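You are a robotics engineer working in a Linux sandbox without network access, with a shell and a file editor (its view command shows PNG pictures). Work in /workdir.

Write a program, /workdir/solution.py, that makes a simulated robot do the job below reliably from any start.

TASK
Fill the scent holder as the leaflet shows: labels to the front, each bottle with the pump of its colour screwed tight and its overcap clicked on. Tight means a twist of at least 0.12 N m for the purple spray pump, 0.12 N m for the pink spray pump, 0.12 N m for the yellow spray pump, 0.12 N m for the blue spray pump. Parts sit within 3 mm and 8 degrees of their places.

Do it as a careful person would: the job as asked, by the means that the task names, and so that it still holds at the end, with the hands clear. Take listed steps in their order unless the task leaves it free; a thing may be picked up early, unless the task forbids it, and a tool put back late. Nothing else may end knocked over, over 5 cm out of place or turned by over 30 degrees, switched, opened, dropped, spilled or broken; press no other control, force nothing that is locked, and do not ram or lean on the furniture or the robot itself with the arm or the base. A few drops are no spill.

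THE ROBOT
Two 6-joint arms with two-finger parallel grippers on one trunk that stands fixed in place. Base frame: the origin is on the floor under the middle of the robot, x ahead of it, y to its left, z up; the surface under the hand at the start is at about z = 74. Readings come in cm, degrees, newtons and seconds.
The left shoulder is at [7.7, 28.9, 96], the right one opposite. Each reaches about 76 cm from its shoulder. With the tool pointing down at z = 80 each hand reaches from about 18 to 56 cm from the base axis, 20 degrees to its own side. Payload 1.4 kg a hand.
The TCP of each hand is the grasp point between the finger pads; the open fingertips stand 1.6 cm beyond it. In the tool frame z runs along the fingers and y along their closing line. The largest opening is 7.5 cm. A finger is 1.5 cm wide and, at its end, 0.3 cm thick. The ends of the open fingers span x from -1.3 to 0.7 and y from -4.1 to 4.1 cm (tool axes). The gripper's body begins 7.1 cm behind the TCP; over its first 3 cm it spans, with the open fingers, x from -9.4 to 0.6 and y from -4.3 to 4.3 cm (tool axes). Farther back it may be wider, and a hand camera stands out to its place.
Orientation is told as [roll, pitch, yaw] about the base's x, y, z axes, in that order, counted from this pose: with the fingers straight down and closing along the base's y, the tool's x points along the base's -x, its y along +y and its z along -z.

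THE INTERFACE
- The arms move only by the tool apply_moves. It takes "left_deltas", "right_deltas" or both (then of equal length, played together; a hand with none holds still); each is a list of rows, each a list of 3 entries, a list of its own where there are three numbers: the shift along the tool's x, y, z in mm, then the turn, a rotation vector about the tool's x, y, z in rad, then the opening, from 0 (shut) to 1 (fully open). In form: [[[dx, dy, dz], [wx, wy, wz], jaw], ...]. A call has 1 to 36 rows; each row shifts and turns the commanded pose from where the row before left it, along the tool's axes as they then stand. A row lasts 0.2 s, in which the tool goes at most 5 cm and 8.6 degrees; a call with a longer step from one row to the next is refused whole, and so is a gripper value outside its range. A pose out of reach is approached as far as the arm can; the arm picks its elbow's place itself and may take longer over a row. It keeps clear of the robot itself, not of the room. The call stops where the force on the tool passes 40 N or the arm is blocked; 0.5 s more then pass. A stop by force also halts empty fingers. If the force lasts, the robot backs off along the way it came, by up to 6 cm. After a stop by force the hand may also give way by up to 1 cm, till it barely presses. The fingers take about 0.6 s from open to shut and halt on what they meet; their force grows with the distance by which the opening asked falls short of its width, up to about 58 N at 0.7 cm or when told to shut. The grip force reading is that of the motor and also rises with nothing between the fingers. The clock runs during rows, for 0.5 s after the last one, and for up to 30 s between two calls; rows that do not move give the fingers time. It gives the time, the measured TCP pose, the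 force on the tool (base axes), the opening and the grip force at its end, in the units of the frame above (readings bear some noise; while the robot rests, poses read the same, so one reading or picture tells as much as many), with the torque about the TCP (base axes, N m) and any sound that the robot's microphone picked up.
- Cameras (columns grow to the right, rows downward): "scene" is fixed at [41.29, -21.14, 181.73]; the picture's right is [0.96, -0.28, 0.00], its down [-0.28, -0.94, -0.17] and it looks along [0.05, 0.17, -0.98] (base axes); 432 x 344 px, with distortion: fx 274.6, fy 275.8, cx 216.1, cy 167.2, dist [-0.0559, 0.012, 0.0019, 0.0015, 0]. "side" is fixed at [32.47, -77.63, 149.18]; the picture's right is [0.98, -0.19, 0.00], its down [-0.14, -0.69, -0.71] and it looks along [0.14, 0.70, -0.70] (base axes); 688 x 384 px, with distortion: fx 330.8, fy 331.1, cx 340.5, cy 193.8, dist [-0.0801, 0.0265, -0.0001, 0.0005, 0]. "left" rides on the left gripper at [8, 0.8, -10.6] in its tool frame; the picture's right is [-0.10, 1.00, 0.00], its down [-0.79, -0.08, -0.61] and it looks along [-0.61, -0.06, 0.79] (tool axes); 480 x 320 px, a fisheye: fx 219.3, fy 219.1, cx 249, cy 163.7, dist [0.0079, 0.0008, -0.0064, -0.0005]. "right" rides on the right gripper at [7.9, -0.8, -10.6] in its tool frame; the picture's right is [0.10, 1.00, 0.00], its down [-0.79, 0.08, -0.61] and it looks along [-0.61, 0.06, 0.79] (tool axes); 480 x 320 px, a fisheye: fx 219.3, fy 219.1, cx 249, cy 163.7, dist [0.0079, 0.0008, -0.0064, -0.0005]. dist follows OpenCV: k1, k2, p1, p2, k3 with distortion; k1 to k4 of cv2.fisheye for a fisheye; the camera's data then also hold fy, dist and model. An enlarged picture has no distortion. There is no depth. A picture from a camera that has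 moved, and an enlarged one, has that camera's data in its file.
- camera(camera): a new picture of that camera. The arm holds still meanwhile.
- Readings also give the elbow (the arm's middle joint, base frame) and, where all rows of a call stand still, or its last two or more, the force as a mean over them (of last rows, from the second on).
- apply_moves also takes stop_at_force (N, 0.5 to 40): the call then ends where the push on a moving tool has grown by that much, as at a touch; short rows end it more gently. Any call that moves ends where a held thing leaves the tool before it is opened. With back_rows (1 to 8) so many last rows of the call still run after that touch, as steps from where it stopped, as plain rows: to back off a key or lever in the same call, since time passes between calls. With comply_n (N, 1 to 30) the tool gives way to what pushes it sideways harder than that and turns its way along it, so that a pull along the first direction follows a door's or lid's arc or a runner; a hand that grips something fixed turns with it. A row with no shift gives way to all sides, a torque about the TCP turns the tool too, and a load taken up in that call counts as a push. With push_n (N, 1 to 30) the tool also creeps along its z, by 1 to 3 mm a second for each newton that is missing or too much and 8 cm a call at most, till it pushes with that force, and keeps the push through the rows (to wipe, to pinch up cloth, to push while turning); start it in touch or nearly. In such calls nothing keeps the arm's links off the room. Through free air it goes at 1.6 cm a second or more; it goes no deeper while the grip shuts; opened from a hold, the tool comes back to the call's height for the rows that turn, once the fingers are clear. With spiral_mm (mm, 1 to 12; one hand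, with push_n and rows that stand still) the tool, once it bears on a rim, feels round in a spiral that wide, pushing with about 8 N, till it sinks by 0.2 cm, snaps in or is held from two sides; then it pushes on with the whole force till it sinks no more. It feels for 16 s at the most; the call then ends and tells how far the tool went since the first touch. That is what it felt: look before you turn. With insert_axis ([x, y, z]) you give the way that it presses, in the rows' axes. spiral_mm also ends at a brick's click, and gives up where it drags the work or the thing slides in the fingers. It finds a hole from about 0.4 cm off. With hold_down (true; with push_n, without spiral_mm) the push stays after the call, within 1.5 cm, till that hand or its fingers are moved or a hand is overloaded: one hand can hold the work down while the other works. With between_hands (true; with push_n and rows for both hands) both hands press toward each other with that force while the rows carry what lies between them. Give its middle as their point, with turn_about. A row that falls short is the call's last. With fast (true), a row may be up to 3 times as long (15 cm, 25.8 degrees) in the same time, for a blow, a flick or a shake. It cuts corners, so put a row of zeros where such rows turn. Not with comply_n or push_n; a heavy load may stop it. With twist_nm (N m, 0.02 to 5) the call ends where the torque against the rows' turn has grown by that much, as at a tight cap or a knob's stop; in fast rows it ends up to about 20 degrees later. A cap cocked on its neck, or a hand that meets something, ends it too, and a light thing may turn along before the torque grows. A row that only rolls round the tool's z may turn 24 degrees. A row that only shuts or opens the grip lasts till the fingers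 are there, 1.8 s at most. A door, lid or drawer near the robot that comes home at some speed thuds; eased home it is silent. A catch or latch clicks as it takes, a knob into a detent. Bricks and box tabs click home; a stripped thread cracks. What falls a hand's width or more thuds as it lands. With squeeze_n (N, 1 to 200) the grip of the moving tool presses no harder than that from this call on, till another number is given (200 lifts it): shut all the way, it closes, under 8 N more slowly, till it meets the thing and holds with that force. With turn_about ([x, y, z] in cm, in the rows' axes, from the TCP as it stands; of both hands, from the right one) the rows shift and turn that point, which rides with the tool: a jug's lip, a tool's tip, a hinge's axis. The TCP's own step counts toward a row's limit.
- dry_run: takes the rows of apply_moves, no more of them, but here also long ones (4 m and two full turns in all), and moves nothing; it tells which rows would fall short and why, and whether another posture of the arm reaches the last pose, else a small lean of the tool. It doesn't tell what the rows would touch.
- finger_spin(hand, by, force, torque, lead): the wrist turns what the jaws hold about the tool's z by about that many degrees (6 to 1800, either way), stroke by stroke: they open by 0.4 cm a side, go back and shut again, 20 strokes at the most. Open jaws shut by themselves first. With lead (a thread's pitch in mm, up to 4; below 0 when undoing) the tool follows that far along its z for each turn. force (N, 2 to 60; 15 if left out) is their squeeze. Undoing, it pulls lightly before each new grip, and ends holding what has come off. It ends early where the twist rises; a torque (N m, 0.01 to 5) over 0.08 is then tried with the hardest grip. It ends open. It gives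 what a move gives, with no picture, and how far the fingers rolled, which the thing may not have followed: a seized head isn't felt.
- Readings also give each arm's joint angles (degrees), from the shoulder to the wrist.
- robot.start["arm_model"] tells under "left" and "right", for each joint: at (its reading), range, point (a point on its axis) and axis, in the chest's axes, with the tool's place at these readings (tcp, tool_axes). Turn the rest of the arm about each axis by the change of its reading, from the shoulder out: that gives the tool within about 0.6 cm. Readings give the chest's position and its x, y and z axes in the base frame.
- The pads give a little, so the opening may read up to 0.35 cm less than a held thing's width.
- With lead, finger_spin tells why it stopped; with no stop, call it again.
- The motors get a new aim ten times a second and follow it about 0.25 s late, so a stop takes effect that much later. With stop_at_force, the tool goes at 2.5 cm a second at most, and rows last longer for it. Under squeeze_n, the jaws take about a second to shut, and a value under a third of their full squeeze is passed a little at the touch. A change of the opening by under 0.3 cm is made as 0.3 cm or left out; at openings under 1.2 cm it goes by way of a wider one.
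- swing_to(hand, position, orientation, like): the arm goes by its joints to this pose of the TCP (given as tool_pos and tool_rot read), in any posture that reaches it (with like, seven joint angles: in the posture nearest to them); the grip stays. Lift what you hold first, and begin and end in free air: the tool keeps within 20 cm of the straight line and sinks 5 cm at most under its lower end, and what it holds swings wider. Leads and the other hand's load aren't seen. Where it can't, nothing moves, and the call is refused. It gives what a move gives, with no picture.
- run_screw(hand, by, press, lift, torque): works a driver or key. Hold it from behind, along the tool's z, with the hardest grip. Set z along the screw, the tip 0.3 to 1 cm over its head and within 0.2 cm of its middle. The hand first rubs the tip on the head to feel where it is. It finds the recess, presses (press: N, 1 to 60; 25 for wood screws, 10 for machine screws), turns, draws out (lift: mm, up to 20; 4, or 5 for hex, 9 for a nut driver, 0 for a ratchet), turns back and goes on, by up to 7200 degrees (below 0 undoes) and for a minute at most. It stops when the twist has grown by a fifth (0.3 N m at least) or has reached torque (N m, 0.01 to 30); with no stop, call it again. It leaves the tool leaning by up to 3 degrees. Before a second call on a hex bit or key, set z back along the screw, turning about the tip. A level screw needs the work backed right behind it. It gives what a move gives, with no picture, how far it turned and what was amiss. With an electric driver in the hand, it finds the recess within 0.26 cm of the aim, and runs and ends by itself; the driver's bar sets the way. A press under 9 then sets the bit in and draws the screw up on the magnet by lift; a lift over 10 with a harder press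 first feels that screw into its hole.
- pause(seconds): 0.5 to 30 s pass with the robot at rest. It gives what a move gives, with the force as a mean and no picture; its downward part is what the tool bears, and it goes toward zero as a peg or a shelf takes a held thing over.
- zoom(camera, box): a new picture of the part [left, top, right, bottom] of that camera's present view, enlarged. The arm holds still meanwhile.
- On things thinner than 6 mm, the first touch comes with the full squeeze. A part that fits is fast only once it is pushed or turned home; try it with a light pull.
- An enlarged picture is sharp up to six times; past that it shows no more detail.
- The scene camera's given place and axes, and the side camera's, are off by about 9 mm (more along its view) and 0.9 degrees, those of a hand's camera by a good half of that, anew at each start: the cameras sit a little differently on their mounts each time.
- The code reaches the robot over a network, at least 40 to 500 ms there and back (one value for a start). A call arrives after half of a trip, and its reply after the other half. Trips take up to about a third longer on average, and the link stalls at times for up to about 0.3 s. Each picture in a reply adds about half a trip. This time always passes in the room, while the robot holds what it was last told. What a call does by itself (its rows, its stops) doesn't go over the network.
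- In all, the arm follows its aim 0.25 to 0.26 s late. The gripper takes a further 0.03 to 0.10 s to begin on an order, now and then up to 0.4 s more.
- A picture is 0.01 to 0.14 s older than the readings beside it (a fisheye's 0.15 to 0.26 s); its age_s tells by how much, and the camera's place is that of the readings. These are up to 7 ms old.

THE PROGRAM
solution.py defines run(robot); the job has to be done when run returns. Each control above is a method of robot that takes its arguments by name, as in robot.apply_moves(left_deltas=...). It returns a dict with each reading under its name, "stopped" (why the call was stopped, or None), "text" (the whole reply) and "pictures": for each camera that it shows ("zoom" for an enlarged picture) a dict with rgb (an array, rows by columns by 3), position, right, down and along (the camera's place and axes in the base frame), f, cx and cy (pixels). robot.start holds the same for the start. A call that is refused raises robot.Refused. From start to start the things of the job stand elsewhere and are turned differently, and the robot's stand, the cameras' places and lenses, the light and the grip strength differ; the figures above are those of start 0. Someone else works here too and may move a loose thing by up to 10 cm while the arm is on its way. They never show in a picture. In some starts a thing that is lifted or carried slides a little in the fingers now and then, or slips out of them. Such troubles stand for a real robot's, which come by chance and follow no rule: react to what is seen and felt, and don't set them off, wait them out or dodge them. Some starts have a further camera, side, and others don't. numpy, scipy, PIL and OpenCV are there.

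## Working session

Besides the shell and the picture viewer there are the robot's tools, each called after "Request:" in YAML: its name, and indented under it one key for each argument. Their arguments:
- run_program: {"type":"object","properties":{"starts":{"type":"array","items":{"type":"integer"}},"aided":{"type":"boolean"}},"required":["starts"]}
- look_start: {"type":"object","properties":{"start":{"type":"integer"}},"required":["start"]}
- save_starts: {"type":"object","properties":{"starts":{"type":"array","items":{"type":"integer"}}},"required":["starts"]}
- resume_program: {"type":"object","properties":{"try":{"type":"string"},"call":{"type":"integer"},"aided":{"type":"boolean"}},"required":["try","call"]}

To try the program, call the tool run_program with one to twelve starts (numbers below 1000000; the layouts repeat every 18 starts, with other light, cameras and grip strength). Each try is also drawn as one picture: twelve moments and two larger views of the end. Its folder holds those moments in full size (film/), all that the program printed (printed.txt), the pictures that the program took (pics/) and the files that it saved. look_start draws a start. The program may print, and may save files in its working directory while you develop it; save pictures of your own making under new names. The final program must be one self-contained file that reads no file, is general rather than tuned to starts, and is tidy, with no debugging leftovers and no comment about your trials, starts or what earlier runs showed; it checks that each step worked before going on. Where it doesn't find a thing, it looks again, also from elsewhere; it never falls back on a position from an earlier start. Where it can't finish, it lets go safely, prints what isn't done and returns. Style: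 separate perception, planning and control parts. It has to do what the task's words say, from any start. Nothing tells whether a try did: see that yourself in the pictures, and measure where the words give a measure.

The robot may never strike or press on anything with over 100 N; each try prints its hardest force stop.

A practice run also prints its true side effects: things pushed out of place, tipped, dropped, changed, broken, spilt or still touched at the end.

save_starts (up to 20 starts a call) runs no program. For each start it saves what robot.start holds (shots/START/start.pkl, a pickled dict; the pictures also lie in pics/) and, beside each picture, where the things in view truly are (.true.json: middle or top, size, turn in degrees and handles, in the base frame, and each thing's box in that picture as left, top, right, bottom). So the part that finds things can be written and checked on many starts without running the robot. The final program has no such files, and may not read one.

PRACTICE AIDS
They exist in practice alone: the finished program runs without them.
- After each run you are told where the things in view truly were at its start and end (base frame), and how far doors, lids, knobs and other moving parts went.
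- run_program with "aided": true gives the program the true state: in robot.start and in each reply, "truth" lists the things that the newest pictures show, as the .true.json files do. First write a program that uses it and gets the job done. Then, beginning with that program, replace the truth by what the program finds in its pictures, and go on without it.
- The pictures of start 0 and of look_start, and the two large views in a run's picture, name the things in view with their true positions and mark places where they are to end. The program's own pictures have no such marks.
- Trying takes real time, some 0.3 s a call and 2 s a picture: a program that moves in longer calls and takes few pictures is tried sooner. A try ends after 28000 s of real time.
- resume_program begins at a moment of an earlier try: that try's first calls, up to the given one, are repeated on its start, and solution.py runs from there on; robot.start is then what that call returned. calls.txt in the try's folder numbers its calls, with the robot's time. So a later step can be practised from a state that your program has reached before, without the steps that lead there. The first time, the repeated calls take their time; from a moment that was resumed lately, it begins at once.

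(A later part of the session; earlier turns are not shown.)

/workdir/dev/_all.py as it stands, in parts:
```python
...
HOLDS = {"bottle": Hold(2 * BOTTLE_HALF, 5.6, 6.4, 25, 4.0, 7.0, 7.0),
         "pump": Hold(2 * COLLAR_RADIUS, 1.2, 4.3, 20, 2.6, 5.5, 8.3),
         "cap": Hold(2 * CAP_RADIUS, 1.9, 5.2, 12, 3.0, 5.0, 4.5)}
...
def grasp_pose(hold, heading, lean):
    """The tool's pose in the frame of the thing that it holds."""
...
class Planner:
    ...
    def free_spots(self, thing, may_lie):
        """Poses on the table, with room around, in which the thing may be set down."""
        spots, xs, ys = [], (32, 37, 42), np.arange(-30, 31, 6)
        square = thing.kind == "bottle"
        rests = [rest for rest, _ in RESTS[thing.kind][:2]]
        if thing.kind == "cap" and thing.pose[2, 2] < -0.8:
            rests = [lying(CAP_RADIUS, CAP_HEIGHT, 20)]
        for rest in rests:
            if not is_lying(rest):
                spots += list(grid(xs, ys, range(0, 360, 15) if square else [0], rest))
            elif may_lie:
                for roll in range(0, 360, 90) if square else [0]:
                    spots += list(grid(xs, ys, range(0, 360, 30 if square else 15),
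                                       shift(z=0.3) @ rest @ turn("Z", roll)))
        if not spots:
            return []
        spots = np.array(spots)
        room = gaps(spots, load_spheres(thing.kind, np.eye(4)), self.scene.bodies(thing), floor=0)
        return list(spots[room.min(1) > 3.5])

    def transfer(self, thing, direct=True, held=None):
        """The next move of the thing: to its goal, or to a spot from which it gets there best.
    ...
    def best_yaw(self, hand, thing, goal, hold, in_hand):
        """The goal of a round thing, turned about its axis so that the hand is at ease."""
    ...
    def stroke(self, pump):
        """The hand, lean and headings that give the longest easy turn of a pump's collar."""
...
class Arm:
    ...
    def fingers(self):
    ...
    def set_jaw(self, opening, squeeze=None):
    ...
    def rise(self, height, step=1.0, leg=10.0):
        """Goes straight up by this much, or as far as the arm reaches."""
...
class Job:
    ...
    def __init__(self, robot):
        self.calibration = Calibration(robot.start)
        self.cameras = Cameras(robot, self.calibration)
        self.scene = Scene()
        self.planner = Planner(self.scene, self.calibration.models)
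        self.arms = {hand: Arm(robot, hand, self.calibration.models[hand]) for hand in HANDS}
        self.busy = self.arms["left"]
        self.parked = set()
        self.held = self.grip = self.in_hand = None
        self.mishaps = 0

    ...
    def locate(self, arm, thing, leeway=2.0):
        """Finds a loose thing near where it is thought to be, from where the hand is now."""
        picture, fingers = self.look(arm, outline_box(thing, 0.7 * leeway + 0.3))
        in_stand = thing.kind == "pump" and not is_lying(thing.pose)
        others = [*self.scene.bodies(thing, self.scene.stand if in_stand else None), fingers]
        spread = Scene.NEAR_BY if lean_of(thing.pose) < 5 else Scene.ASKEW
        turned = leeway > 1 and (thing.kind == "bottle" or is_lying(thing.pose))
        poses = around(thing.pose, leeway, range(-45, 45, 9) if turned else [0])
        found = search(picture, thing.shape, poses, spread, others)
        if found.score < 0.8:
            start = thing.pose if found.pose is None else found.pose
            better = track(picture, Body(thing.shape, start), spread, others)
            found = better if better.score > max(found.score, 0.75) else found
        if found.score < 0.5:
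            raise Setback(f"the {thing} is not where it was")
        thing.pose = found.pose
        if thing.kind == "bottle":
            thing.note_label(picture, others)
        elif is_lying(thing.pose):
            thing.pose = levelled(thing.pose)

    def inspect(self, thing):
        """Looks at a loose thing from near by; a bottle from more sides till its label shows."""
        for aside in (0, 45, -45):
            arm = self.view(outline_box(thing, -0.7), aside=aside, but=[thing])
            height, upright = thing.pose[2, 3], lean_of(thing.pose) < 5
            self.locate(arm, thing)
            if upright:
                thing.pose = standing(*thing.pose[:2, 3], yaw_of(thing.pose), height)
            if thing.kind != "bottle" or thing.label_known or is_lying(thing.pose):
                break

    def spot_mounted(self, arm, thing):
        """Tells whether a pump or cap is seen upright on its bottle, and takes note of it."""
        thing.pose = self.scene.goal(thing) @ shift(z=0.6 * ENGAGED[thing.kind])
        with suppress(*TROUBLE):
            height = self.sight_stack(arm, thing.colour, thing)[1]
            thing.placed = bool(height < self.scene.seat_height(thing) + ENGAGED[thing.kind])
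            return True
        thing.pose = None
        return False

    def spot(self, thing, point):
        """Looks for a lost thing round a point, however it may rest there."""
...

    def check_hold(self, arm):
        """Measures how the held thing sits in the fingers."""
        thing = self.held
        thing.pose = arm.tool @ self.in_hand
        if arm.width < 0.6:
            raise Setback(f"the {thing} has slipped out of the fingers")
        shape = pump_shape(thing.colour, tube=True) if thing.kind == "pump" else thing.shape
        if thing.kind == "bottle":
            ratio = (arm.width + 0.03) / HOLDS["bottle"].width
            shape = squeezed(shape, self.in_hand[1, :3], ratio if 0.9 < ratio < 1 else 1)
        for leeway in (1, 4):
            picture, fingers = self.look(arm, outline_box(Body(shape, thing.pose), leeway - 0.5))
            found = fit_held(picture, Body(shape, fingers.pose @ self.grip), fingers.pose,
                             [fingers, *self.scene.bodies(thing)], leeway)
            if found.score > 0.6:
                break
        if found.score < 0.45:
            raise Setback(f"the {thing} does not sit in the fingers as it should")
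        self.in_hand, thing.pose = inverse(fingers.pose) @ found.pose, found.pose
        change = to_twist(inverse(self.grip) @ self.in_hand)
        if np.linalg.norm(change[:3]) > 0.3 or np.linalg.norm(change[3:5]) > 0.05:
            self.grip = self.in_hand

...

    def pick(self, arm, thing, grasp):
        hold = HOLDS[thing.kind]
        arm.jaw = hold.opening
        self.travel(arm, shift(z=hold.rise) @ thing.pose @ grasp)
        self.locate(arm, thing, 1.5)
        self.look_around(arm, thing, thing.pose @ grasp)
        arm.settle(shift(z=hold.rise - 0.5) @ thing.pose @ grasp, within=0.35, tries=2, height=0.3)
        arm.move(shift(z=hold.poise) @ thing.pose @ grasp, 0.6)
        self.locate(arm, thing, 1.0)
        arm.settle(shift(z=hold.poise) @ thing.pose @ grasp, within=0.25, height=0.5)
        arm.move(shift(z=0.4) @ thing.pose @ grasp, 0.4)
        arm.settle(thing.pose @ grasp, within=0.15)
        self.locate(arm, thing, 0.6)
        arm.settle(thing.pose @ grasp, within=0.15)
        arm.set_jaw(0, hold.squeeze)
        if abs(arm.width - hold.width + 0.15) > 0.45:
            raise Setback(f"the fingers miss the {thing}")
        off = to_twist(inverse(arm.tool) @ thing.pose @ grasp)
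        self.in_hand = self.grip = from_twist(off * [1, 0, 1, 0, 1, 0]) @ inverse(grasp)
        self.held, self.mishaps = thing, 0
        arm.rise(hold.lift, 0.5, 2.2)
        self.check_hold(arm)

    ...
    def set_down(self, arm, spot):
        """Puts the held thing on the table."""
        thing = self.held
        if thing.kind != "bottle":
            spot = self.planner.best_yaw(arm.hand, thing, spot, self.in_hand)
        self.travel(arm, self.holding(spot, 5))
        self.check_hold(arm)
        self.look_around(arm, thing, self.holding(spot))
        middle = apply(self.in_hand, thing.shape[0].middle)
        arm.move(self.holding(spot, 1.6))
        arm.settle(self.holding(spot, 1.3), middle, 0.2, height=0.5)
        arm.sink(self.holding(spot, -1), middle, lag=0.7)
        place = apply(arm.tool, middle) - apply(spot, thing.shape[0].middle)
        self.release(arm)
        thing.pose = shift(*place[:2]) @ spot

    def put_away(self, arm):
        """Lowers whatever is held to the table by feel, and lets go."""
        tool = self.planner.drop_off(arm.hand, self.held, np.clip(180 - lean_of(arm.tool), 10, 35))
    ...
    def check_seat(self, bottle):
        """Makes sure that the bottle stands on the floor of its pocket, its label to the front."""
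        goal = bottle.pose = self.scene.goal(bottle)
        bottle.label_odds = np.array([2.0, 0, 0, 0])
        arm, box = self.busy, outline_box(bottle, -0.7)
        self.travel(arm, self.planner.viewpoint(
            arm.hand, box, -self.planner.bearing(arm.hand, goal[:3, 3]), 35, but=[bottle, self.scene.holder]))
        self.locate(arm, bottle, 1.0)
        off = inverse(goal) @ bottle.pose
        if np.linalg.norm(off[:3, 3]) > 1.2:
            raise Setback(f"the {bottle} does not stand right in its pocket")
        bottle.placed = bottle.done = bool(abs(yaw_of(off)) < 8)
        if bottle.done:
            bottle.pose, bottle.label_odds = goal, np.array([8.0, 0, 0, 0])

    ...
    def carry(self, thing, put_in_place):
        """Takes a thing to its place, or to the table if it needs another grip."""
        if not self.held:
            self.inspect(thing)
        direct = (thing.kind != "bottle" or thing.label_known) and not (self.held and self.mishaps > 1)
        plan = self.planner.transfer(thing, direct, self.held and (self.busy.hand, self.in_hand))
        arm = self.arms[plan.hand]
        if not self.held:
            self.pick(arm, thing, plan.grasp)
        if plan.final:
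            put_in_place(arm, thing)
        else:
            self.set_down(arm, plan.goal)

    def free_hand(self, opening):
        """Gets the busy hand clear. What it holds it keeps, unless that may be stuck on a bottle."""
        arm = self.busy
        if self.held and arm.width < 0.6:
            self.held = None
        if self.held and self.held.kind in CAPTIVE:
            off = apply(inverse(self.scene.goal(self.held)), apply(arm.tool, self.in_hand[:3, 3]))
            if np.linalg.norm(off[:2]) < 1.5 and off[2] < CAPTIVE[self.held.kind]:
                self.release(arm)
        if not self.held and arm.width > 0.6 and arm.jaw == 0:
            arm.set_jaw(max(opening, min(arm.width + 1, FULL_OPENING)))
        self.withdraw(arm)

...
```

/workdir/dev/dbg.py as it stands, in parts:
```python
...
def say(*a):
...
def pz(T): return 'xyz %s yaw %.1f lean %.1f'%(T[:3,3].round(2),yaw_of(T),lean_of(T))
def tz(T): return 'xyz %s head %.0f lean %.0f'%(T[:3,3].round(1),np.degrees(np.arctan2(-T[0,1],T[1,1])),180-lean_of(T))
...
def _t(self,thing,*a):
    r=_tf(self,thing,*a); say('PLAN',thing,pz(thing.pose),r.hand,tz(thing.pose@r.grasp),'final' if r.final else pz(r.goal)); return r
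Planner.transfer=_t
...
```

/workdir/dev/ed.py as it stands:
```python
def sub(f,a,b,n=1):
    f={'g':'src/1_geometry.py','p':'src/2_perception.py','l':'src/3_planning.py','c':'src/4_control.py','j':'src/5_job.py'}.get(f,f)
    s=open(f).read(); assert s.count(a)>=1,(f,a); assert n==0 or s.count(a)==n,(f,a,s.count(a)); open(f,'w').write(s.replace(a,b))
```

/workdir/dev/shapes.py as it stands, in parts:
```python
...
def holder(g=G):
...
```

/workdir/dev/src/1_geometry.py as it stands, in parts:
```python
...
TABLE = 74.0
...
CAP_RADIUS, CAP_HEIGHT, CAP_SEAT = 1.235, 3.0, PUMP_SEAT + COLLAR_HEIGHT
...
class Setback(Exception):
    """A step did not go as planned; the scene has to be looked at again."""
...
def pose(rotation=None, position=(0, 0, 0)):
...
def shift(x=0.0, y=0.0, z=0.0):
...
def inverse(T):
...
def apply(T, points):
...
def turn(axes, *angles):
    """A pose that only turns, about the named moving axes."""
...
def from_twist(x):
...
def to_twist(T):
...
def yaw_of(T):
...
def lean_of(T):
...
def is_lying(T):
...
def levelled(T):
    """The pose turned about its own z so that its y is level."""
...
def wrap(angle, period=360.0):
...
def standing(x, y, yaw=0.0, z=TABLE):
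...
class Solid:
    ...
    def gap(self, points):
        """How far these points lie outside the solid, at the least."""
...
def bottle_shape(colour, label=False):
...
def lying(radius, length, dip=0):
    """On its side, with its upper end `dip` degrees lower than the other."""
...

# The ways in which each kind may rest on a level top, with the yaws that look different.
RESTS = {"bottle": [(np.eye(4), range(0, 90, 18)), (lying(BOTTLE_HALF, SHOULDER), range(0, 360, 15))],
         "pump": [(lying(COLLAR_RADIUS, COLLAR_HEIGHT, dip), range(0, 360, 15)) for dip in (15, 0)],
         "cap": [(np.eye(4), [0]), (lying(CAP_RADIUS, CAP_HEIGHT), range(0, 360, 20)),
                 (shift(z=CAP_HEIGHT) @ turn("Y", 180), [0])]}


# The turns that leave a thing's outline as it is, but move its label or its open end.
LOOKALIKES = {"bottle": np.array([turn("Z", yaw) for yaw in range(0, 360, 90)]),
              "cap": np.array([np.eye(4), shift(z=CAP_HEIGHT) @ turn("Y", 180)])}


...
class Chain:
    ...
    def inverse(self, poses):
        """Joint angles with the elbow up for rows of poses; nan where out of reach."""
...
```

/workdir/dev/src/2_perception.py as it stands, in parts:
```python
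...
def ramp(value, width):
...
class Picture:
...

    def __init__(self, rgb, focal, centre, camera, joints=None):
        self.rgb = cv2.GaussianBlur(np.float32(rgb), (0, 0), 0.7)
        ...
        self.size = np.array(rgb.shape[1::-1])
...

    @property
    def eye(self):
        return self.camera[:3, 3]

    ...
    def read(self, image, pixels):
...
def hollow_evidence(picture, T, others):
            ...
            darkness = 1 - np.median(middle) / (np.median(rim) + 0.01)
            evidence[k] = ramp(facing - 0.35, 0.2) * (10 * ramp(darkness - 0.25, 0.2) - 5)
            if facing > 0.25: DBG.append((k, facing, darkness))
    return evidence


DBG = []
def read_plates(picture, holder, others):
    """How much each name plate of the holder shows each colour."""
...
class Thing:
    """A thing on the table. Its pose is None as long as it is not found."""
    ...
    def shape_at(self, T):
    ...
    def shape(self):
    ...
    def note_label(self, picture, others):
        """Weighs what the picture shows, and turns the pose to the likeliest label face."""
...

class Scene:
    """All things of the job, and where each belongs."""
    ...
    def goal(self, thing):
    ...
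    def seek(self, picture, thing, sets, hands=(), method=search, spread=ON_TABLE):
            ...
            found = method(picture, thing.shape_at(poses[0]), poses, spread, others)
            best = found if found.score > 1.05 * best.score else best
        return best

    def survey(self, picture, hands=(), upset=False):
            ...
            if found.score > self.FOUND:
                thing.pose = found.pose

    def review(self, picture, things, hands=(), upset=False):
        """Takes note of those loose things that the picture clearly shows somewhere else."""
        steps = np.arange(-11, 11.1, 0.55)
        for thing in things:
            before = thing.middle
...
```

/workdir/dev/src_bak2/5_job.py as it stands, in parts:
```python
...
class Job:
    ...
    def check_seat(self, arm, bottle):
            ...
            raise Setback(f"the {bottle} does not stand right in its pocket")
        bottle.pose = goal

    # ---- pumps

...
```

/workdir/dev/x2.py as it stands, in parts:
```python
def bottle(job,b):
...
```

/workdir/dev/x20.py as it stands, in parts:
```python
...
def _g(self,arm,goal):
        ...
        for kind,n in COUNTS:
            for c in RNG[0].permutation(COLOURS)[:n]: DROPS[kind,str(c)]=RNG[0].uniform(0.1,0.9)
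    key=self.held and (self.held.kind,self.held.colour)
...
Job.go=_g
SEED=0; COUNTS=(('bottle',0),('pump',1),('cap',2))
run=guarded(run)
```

View /workdir/dev/m.png

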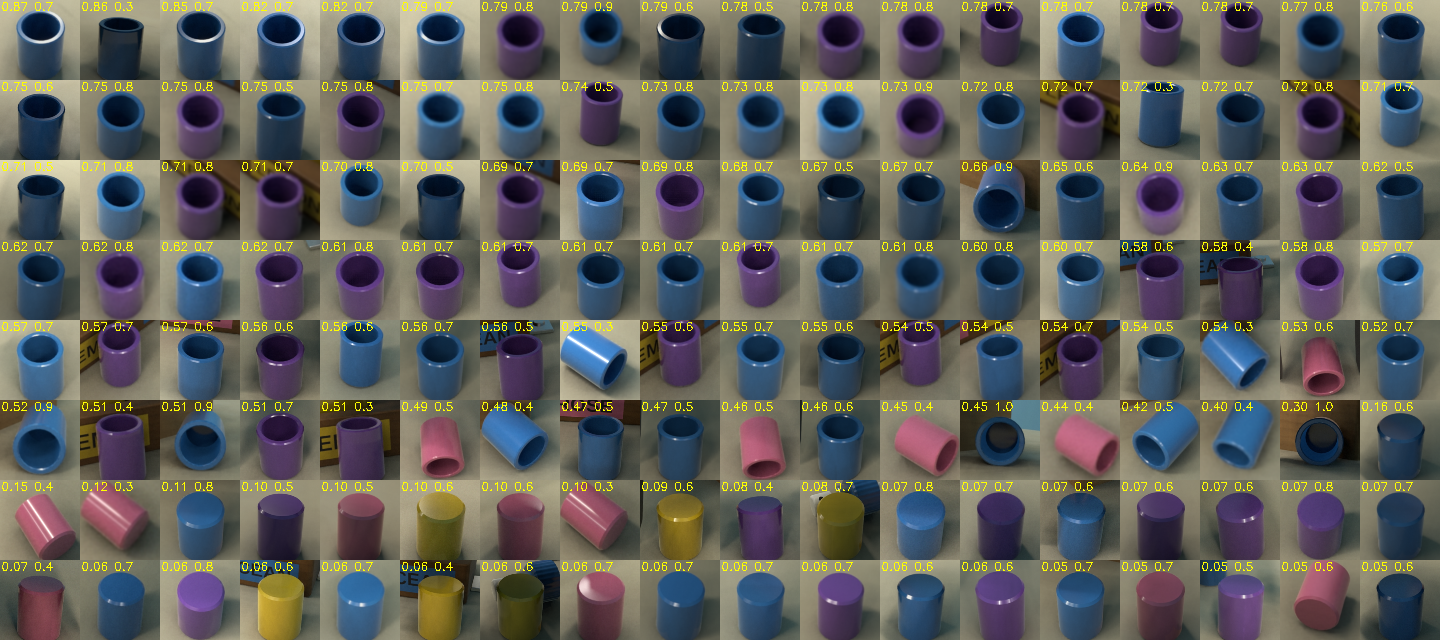

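```bash
cd /workdir/dev && timeout 550 python3 t56.py 039 18; grep -n "label_odds\|label_known\|note_label\|HOLDS\[\|grasp_pose(\|best_yaw(\|RESTS" src/*.py
```

```text
200 [  0   0   0   0   0   1   0   0   0  46 144   8   1   0   0   0   0   0
   0   0]
src/1_geometry.py:258:RESTS = {"bottle": [(np.eye(4), range(0, 90, 18)), (lying(BOTTLE_HALF, SHOULDER), range(0, 360, 15))],
src/2_perception.py:569:        self.label_odds = np.zeros(4)
src/2_perception.py:576:            return bottle_shape(self.colour, self.label_known)
src/2_perception.py:594:    def label_known(self):
src/2_perception.py:595:        return bool(self.label_odds[0] - self.label_odds[1:].max() > 3)
src/2_perception.py:597:    def note_label(self, picture, others):
src/2_perception.py:599:        odds = self.label_odds + label_evidence(picture, self.pose, others)
src/2_perception.py:601:        self.label_odds = np.roll(np.clip(odds, -8, 8), -best)
src/2_perception.py:648:        sets = [grid(xs, ys, yaws, rest) for rest, yaws in RESTS[thing.kind][:3 if upset else in_order]]
src/2_perception.py:681:                    thing.pose, thing.label_odds = found.pose, np.zeros(4)
src/3_planning.py:76:def grasp_pose(hold, heading, lean):
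src/3_planning.py:84:    hold, headings = HOLDS[kind], range(0, 360, 90) if kind == "bottle" else [0]
src/3_planning.py:85:    sorts = [(hold, grasp_pose(hold, heading, lean)) for lean in LEANS for heading in headings]
src/3_planning.py:87:        sorts += [(tube, grasp_pose(tube, 0, lean)) for tube in TUBE_HOLDS
src/3_planning.py:90:        sorts += [(END_HOLD, grasp_pose(END_HOLD, 0, 90) @ turn("Z", roll)) for roll in (90, -90)]
src/3_planning.py:165:            if hold != HOLDS[thing.kind]:
src/3_planning.py:178:        hold = HOLDS[thing.kind]
src/3_planning.py:200:        rests = [rest for rest, _ in RESTS[thing.kind][:2]]
src/3_planning.py:236:            if thing.kind == "bottle" and not thing.label_known:
src/3_planning.py:252:    def best_yaw(self, hand, thing, goal, hold, in_hand):
src/3_planning.py:268:        cost = self.hand_cost(hand, poses, HOLDS["bottle"], bodies)
src/3_planning.py:280:            poses = np.array([shift(*pump.pose[:3, 3]) @ grasp_pose(HOLDS["pump"], heading, lean)
src/3_planning.py:283:                    & np.isfinite(self.strain(hand, shift(z=HOLDS["pump"].rise) @ poses, 2))
src/3_planning.py:284:                    & (gaps(poses, hand_spheres(HOLDS["pump"].opening), bodies).min(1) > 0.25))
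src/5_job.py:186:            thing.note_label(picture, others)
src/5_job.py:198:            if thing.kind != "bottle" or thing.label_known or is_lying(thing.pose):
src/5_job.py:216:        thing.pose, thing.label_odds = None, np.zeros(4)
src/5_job.py:286:            ratio = (arm.width + 0.03) / HOLDS["bottle"].width
src/5_job.py:304:        hold = HOLDS[thing.kind]
src/5_job.py:327:        thing, hold = self.held, HOLDS[self.held.kind]
src/5_job.py:341:            spot = self.planner.best_yaw(arm.hand, thing, spot, self.in_hand)
src/5_job.py:420:        bottle.label_odds = np.array([2.0, 0, 0, 0])
src/5_job.py:430:            bottle.pose, bottle.label_odds = goal, np.array([8.0, 0, 0, 0])
src/5_job.py:438:        mouth = self.planner.best_yaw(arm.hand, pump, mouth, self.in_hand)
src/5_job.py:455:        arm, hold = self.arms[stroke.hand], HOLDS["pump"]
src/5_job.py:471:                    @ grasp_pose("pump", heading, stroke.lean))
src/5_job.py:520:        goal = self.planner.best_yaw(arm.hand, cap, self.scene.goal(cap), self.in_hand)
src/5_job.py:545:        arm.jaw = HOLDS["cap"].opening
src/5_job.py:556:            arm.set_jaw(HOLDS["cap"].opening)
src/5_job.py:578:        direct = (thing.kind != "bottle" or thing.label_known) and not (self.held and self.mishaps > 1)
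src/5_job.py:604:        self.free_hand(HOLDS[thing.kind].opening)
```

```bash
cd /workdir/dev && python3 - <<'E'
from ed import sub
sub('p','''            if facing > 0.25: DBG.append((k, facing, darkness))
''','')
sub('p','''DBG = []
''','')
sub('p','ramp(darkness - 0.25, 0.2)','ramp(darkness - 0.27, 0.2)')
sub('p','''        self.label_odds = np.zeros(4)

''','''        self.assume(0)

''')
s=open('src/2_perception.py').read()
a=s.index('    @property\n    def label_known'); b=s.index('class Scene')
s=s[:a]+'''    def assume(self, certainty):
        """Sets the odds that label or open end are where the pose has them, against each lookalike."""
        self.odds = certainty * np.eye(len(LOOKALIKES.get(self.kind, [None])))[0]

    @property
    def known(self):
        return bool((self.odds[0] - self.odds[1:] > 3).all())

    def note_looks(self, picture, others):
        """Weighs what the picture shows, and turns the pose to the likeliest lookalike."""
        if self.kind in LOOKALIKES:
            evidence = label_evidence if self.kind == "bottle" else hollow_evidence
            odds = self.odds + evidence(picture, self.pose, others)
            best = int(odds.argmax())
            self.odds = np.roll(np.clip(odds, -8, 8), -best)
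            self.pose = self.pose @ LOOKALIKES[self.kind][best]


'''+s[b:]
open('src/2_perception.py','w').write(s)
sub('p','bottle_shape(self.colour, self.label_known)','bottle_shape(self.colour, self.known)')
sub('p','''                    thing.pose, thing.label_odds = found.pose, np.zeros(4)
''','''                    thing.pose = found.pose
                    thing.assume(0)
''')
sub('p','''            best = found if found.score > 1.05 * best.score else best
        return best
''','''            if found.score > 1.05 * best.score and not self.is_plate(thing, found.pose):
                best = found
        return best

    def is_plate(self, thing, T):
        """Whether a coloured thing found at this pose can only be one of the holder's plates."""
        if thing.colour is None or self.holder.pose is None:
            return False
        middle = apply(inverse(self.holder.pose) @ T, thing.shape_at(T)[0].middle)
        return self.holder.shape[0].gap(middle) < 0.6
''')
sub('g','''         "cap": [(np.eye(4), [0]), (lying(CAP_RADIUS, CAP_HEIGHT), range(0, 360, 20)),
                 (shift(z=CAP_HEIGHT) @ turn("Y", 180), [0])]}
''','''         "cap": [*((T, [0]) for T in LOOKALIKES["cap"]),
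                 (lying(CAP_RADIUS, CAP_HEIGHT), range(0, 360, 20))]}
''')
look='''# The turns that leave a thing's outline as it is, but move its label or its open end.
LOOKALIKES = {"bottle": np.array([turn("Z", yaw) for yaw in range(0, 360, 90)]),
              "cap": np.array([np.eye(4), shift(z=CAP_HEIGHT) @ turn("Y", 180)])}
'''
sub('g',look+'\n\n','')
sub('g','# The ways in which each kind may rest',look+'# The ways in which each kind may rest')
sub('l','''        rests = [rest for rest, _ in RESTS[thing.kind][:2]]
        if thing.kind == "cap" and thing.pose[2, 2] < -0.8:
''','''        rests = [rest for rest, _ in RESTS[thing.kind] if rest[2, 2] > -0.8]
        if thing.kind == "cap" and thing.pose[2, 2] < -0.8:
''')
sub('l','''        """Poses on the table, with room around, in which the thing may be set down."""''','''        """Poses on the table, with room around, in which the thing may be set down.

        A cap that is upside down is tilted as far as the hand can, and topples the rest.
        """''')
sub('l','not thing.label_known:','not thing.known:')
sub('j','''        """Finds a loose thing near where it is thought to be, from where the hand is now."""''','''        """Finds a loose thing near where it is thought to be, from where the hand is now.

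        Returns the picture, and what else stands in it.
        """''')
sub('j','''Scene.NEAR_BY if lean_of(thing.pose) < 5 else Scene.ASKEW''','''Scene.NEAR_BY if abs(wrap(lean_of(thing.pose), 180)) < 5 else Scene.ASKEW''')
sub('j','''        thing.pose = found.pose
        if thing.kind == "bottle":
            thing.note_label(picture, others)
        elif is_lying(thing.pose):
            thing.pose = levelled(thing.pose)
''','''        round_side_up = thing.kind != "bottle" and is_lying(found.pose)
        thing.pose = levelled(found.pose) if round_side_up else found.pose
        return picture, others
''')
sub('j','''        """Looks at a loose thing from near by; a bottle from more sides till its label shows."""''','''        """Looks at a loose thing from near by, from more sides till label or open end are known."""''')
sub('j','''            self.locate(arm, thing)
            if upright:
                thing.pose = standing(*thing.pose[:2, 3], yaw_of(thing.pose), height)
            if thing.kind != "bottle" or thing.label_known or is_lying(thing.pose):
                break
''','''            thing.note_looks(*self.locate(arm, thing))
            lowest = apply(thing.pose, thing.shape[0].points)[:, 2].min()
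            if upright and lean_of(thing.pose) < 20:
                thing.pose = standing(*thing.pose[:2, 3], yaw_of(thing.pose), height)
            elif lowest < TABLE + 0.6:
                thing.pose = shift(z=TABLE - lowest) @ thing.pose
            if thing.known or thing.kind == "bottle" and is_lying(thing.pose):
                break
''')
sub('j','''        thing.pose, thing.label_odds = None, np.zeros(4)
''','''        thing.pose = None
        thing.assume(0)
''')
sub('j','''        self.held = self.grip = self.in_hand = None
''','''        self.held = self.hold = self.grip = self.in_hand = None
''')
sub('j','''    def check_hold(self, arm):
        """Measures how the held thing sits in the fingers."""
        thing = self.held
        thing.pose = arm.tool @ self.in_hand
        if arm.width < 0.6:
''','''    def has_lost_hold(self, arm):
        return arm.width < min(0.6, self.hold.width - 0.45)

    def check_hold(self, arm):
        """Measures how the held thing sits in the fingers."""
        thing = self.held
        thing.pose = arm.tool @ self.in_hand
        if self.has_lost_hold(arm):
''')
sub('j','(arm.width + 0.03) / HOLDS["bottle"].width','(arm.width + 0.03) / self.hold.width')
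sub('j','''    def pick(self, arm, thing, grasp):
        hold = HOLDS[thing.kind]
''','''    def pick(self, arm, thing, plan):
        """Takes a thing, and looks at it anew at each stage of the way down."""
        hold, grasp = plan.hold, plan.grasp @ turn("Z", plan.skew)
''')
sub('j','''        off = to_twist(inverse(arm.tool) @ thing.pose @ grasp)
        self.in_hand = self.grip = from_twist(off * [1, 0, 1, 0, 1, 0]) @ inverse(grasp)
        self.held, self.mishaps = thing, 0
''','''        off = to_twist(inverse(arm.tool) @ thing.pose @ grasp)
        self.in_hand = self.grip = from_twist(off * [1, 0, 1, 0, 1, 0]) @ inverse(plan.grasp)
        self.held, self.hold, self.mishaps = thing, hold, 0
''')
sub('j','''        thing, hold = self.held, HOLDS[self.held.kind]
        thing.pose = arm.tool @ self.in_hand
        self.held = None
        arm.set_jaw(hold.opening)
        arm.rise(hold.rise, leg=3.6)
''','''        self.held.pose = arm.tool @ self.in_hand
        self.held = None
        arm.set_jaw(self.hold.opening)
        arm.rise(self.hold.rise, leg=3.6)
''')
sub('j','best_yaw(arm.hand, thing, spot, self.in_hand)','best_yaw(arm.hand, thing, spot, self.hold, self.in_hand)')
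sub('j','best_yaw(arm.hand, pump, mouth, self.in_hand)','best_yaw(arm.hand, pump, mouth, self.hold, self.in_hand)')
sub('j','best_yaw(arm.hand, cap, self.scene.goal(cap), self.in_hand)','best_yaw(arm.hand, cap, self.scene.goal(cap), self.hold, self.in_hand)')
sub('j','''        thing.pose = shift(*place[:2]) @ spot
''','''        thing.pose = shift(*place[:2]) @ spot
        if thing.kind == "cap" and is_lying(spot) and not self.spot(thing, thing.middle):
            raise Setback(f"the {thing} has rolled away")
''')
sub('j','''        bottle.label_odds = np.array([2.0, 0, 0, 0])
''','''        bottle.assume(2)
''')
sub('j','''        self.locate(arm, bottle, 1.0)
''','''        bottle.note_looks(*self.locate(arm, bottle, 1.0))
''')
sub('j','''            bottle.pose, bottle.label_odds = goal, np.array([8.0, 0, 0, 0])
''','''            bottle.pose = goal
            bottle.assume(8)
''')
sub('j','@ grasp_pose("pump", heading, stroke.lean))','@ grasp_pose(hold, heading, stroke.lean))')
sub('j','''        direct = (thing.kind != "bottle" or thing.label_known) and not (self.held and self.mishaps > 1)
        plan = self.planner.transfer(thing, direct, self.held and (self.busy.hand, self.in_hand))
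''','''        direct = thing.known and not (self.held and self.mishaps > 1)
        plan = self.planner.transfer(thing, direct,
                                     self.held and (self.busy.hand, self.hold, self.in_hand))
''')
sub('j','self.pick(arm, thing, plan.grasp)','self.pick(arm, thing, plan)')
sub('j','''        if self.held and arm.width < 0.6:
''','''        if self.held and self.has_lost_hold(arm):
''')
E
grep -n "label_" src/*.py; sed -n 250,272p src/1_geometry.py; cat build.py; cat t22.py | head -40
```

```text
src/2_perception.py:457:def label_evidence(picture, T, others):
src/2_perception.py:602:            evidence = label_evidence if self.kind == "bottle" else hollow_evidence

def lying(radius, length, dip=0):
    """On its side, with its upper end `dip` degrees lower than the other."""
    lift = radius * np.cos(np.radians(dip)) + length / 2 * np.sin(np.radians(dip))
    return shift(z=lift) @ turn("Y", 90 + dip) @ shift(z=-length / 2)


# The turns that leave a thing's outline as it is, but move its label or its open end.
LOOKALIKES = {"bottle": np.array([turn("Z", yaw) for yaw in range(0, 360, 90)]),
              "cap": np.array([np.eye(4), shift(z=CAP_HEIGHT) @ turn("Y", 180)])}
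# The ways in which each kind may rest on a level top, with the yaws that look different.
RESTS = {"bottle": [(np.eye(4), range(0, 90, 18)), (lying(BOTTLE_HALF, SHOULDER), range(0, 360, 15))],
         "pump": [(lying(COLLAR_RADIUS, COLLAR_HEIGHT, dip), range(0, 360, 15)) for dip in (15, 0)],
         "cap": [*((T, [0]) for T in LOOKALIKES["cap"]),
                 (lying(CAP_RADIUS, CAP_HEIGHT), range(0, 360, 20))]}


def raised(shape, height):
    return tuple(Solid(solid.points + height * UP, solid.paint, solid.facing) for solid in shape)


def squeezed(shape, direction, ratio):
    """The shape as it gives way between the fingers."""
import glob,sys,subprocess
src=''.join(open(f).read() for f in sorted(glob.glob('/workdir/dev/src/[1-9]_*.py')))
for extra in sys.argv[1:]:
    if ':' in extra:
        r,t=extra.split(':'); f=sorted(glob.glob(f'/workdir/runs/{r}*/ck_*{t}*.b64'))[0]; n=int(f.split('ck_')[1][:4]); print(f.split('/')[-2],n)
        src+='\nCK=(%r,%d)\n'%(open(f).read(),n)
    else: src+='\n\n'+open('/workdir/dev/'+extra).read()
open('/workdir/solution.py','w').write(src)
subprocess.run('cd /workdir && python3 -c "import solution"',shell=True)
# plan all 18 layouts from the true poses, with deferral
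import lib,time,numpy as np,sys,json,glob,pickle,itertools,cv2,os
S=lib.load()
from sol import *
from multiprocessing import Pool
def tz(T): return 'h%.0f/l%.0f'%(heading_of(T),180-lean_of(T))
def scene_of(st):
    start=pickle.load(open('/workdir/shots/%d/start.pkl'%st,'rb')); sc=Scene()
    truth={}
    for f in glob.glob('/workdir/shots/%d/**/*.true.json'%st,recursive=True):
        for t in json.load(open(f))['things']: truth[t['name']]=t
    cal=Calibration(start); cams=Cameras(type('R',(),dict(start=start))(),cal); d=start['pictures']['scene']
    K=np.array([[d['f'],0,d['cx']],[0,d['fy'],d['cy']],[0,0,1]]); K2=np.array([[3*d['f'],0,648],[0,3*d['f'],516],[0,0,1]])
    m=cv2.initUndistortRectifyMap(K,np.array(d['dist']),None,K2,(1296,1032),cv2.CV_32FC1)
    pic=Picture(cv2.remap(d['rgb'],*m,cv2.INTER_LINEAR)*cams.gains['scene'],3*d['f'],(648,516),cal.camera('scene'))
    for th in (sc.holder,sc.leaflet):
        f=sc.seek(pic,th,sc.possible_poses(th)); th.pose=standing(*f.pose[:2,3],yaw_of(f.pose)) if f.pose is not None else None
    sc.holder.plates=COLOURS
    for th in sc.things[2:]:
        t=truth.get({'stand':'pump stand','bottle':'%s scent bottle','pump':'%s spray pump','cap':'%s overcap'}[th.kind].replace('%s',th.colour or ''))
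        if t: th.pose=standing(*t['centre'][:2],t['yaw'],81.4 if th.kind=='pump' else 74)
        if th.kind=='bottle': th.label_odds=np.array([8.,0,0,0])
    return sc,Planner(sc,cal.models)
def one(st):
    sc,P=scene_of(st); out=['start %d holder %s leaflet %s missing %s'%(st,sc.holder.pose[:2,3].round(),sc.leaflet.pose[:2,3].round() if sc.leaflet.pose is not None else None,[str(t) for t in sc.missing()])]
    for step in range(3):
        line_=''
        for r,c in itertools.product(range(2),COLOURS):
            t=sc.parts(c)[step]
            if t.done or t.pose is None: continue
            line_+=' | '+c[:2]
            for k in range(4):
                try: p=P.transfer(t)
                except Setback as e: line_+=' FAIL'; break
                line_+=' %s:%s'%(p.hand[0],tz(t.pose@p.grasp))+('' if p.final else '>')
                t.pose=p.goal
                if p.final: t.pose=sc.goal(t); t.placed=t.done=True; break
        out.append(line_)
    return '\n'.join(out)+(' UNDONE' if any(not t.done and t.pose is not None for t in sc.things[3:]) else '')
if __name__=='__main__':
```

```bash
cd /workdir/dev && python3 - <<'E'
from ed import sub
sub('dbg.py',"tz(thing.pose@r.grasp),'final'","'w%.1f h%.1f skew %d'%(r.hold.width,r.hold.height,r.skew),tz(thing.pose@r.grasp),'final'")
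sub('x20.py',"RNG[0].uniform(0.1,0.9)","RNG[0].uniform(0.1,0.65)")
sub('x20.py',"SEED=0; COUNTS=(('bottle',0),('pump',1),('cap',2))","SEED=1; COUNTS=(('bottle',0),('pump',3),('cap',4))")
sub('t22.py',"if th.kind=='bottle': th.label_odds=np.array([8.,0,0,0])","th.assume(8)")
E
cat >> dbg.py <<'E'
_nl=Thing.note_looks
def _n(self,*a):
    _nl(self,*a); say('    looks',self,self.odds,pz(self.pose))
Thing.note_looks=_n
E
tail -3 t22.py; OMP_NUM_THREADS=1 timeout 560 python3 t22.py 2>&1 | cut -c1-150 | grep -c "FAIL\|UNDONE\|Error"; python3 build.py dbg.py x20.py
```

```text
    return '\n'.join(out)+(' UNDONE' if any(not t.done and t.pose is not None for t in sc.things[3:]) else '')
if __name__=='__main__':
    with Pool(2) as p: print('\n'.join(p.map(one,range(18))))
1
```

```bash
cd /workdir/dev && cat t22.py && python3 t22.py 2>&1 | grep -E "FAIL|UNDONE|Error" ; wc -l src/*
```

```text
# plan all 18 layouts from the true poses, with deferral
import lib,time,numpy as np,sys,json,glob,pickle,itertools,cv2,os
S=lib.load()
from sol import *
from multiprocessing import Pool
def tz(T): return 'h%.0f/l%.0f'%(heading_of(T),180-lean_of(T))
def scene_of(st):
    start=pickle.load(open('/workdir/shots/%d/start.pkl'%st,'rb')); sc=Scene()
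    truth={}
    for f in glob.glob('/workdir/shots/%d/**/*.true.json'%st,recursive=True):
        for t in json.load(open(f))['things']: truth[t['name']]=t
    cal=Calibration(start); cams=Cameras(type('R',(),dict(start=start))(),cal); d=start['pictures']['scene']
    K=np.array([[d['f'],0,d['cx']],[0,d['fy'],d['cy']],[0,0,1]]); K2=np.array([[3*d['f'],0,648],[0,3*d['f'],516],[0,0,1]])
    m=cv2.initUndistortRectifyMap(K,np.array(d['dist']),None,K2,(1296,1032),cv2.CV_32FC1)
    pic=Picture(cv2.remap(d['rgb'],*m,cv2.INTER_LINEAR)*cams.gains['scene'],3*d['f'],(648,516),cal.camera('scene'))
    for th in (sc.holder,sc.leaflet):
        f=sc.seek(pic,th,sc.possible_poses(th)); th.pose=standing(*f.pose[:2,3],yaw_of(f.pose)) if f.pose is not None else None
    sc.holder.plates=COLOURS
    for th in sc.things[2:]:
        t=truth.get({'stand':'pump stand','bottle':'%s scent bottle','pump':'%s spray pump','cap':'%s overcap'}[th.kind].replace('%s',th.colour or ''))
        if t: th.pose=standing(*t['centre'][:2],t['yaw'],81.4 if th.kind=='pump' else 74)
        th.assume(8)
    return sc,Planner(sc,cal.models)
def one(st):
    sc,P=scene_of(st); out=['start %d holder %s leaflet %s missing %s'%(st,sc.holder.pose[:2,3].round(),sc.leaflet.pose[:2,3].round() if sc.leaflet.pose is not None else None,[str(t) for t in sc.missing()])]
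    for step in range(3):
        line_=''
        for r,c in itertools.product(range(2),COLOURS):
            t=sc.parts(c)[step]
            if t.done or t.pose is None: continue
            line_+=' | '+c[:2]
            for k in range(4):
                try: p=P.transfer(t)
                except Setback as e: line_+=' FAIL'; break
                line_+=' %s:%s'%(p.hand[0],tz(t.pose@p.grasp))+('' if p.final else '>')
                t.pose=p.goal
                if p.final: t.pose=sc.goal(t); t.placed=t.done=True; break
        out.append(line_)
    return '\n'.join(out)+(' UNDONE' if any(not t.done and t.pose is not None for t in sc.things[3:]) else '')
if __name__=='__main__':
    with Pool(2) as p: print('\n'.join(p.map(one,range(18))))
 | pu FAIL | pi l:h113/l0 | ye l:h45/l15 | bl l:h-78/l55> r:h-60/l15 | pu l:h-12/l45
   421 src/1_geometry.py
   700 src/2_perception.py
   371 src/3_planning.py
   285 src/4_control.py
   683 src/5_job.py
  2460 total
```

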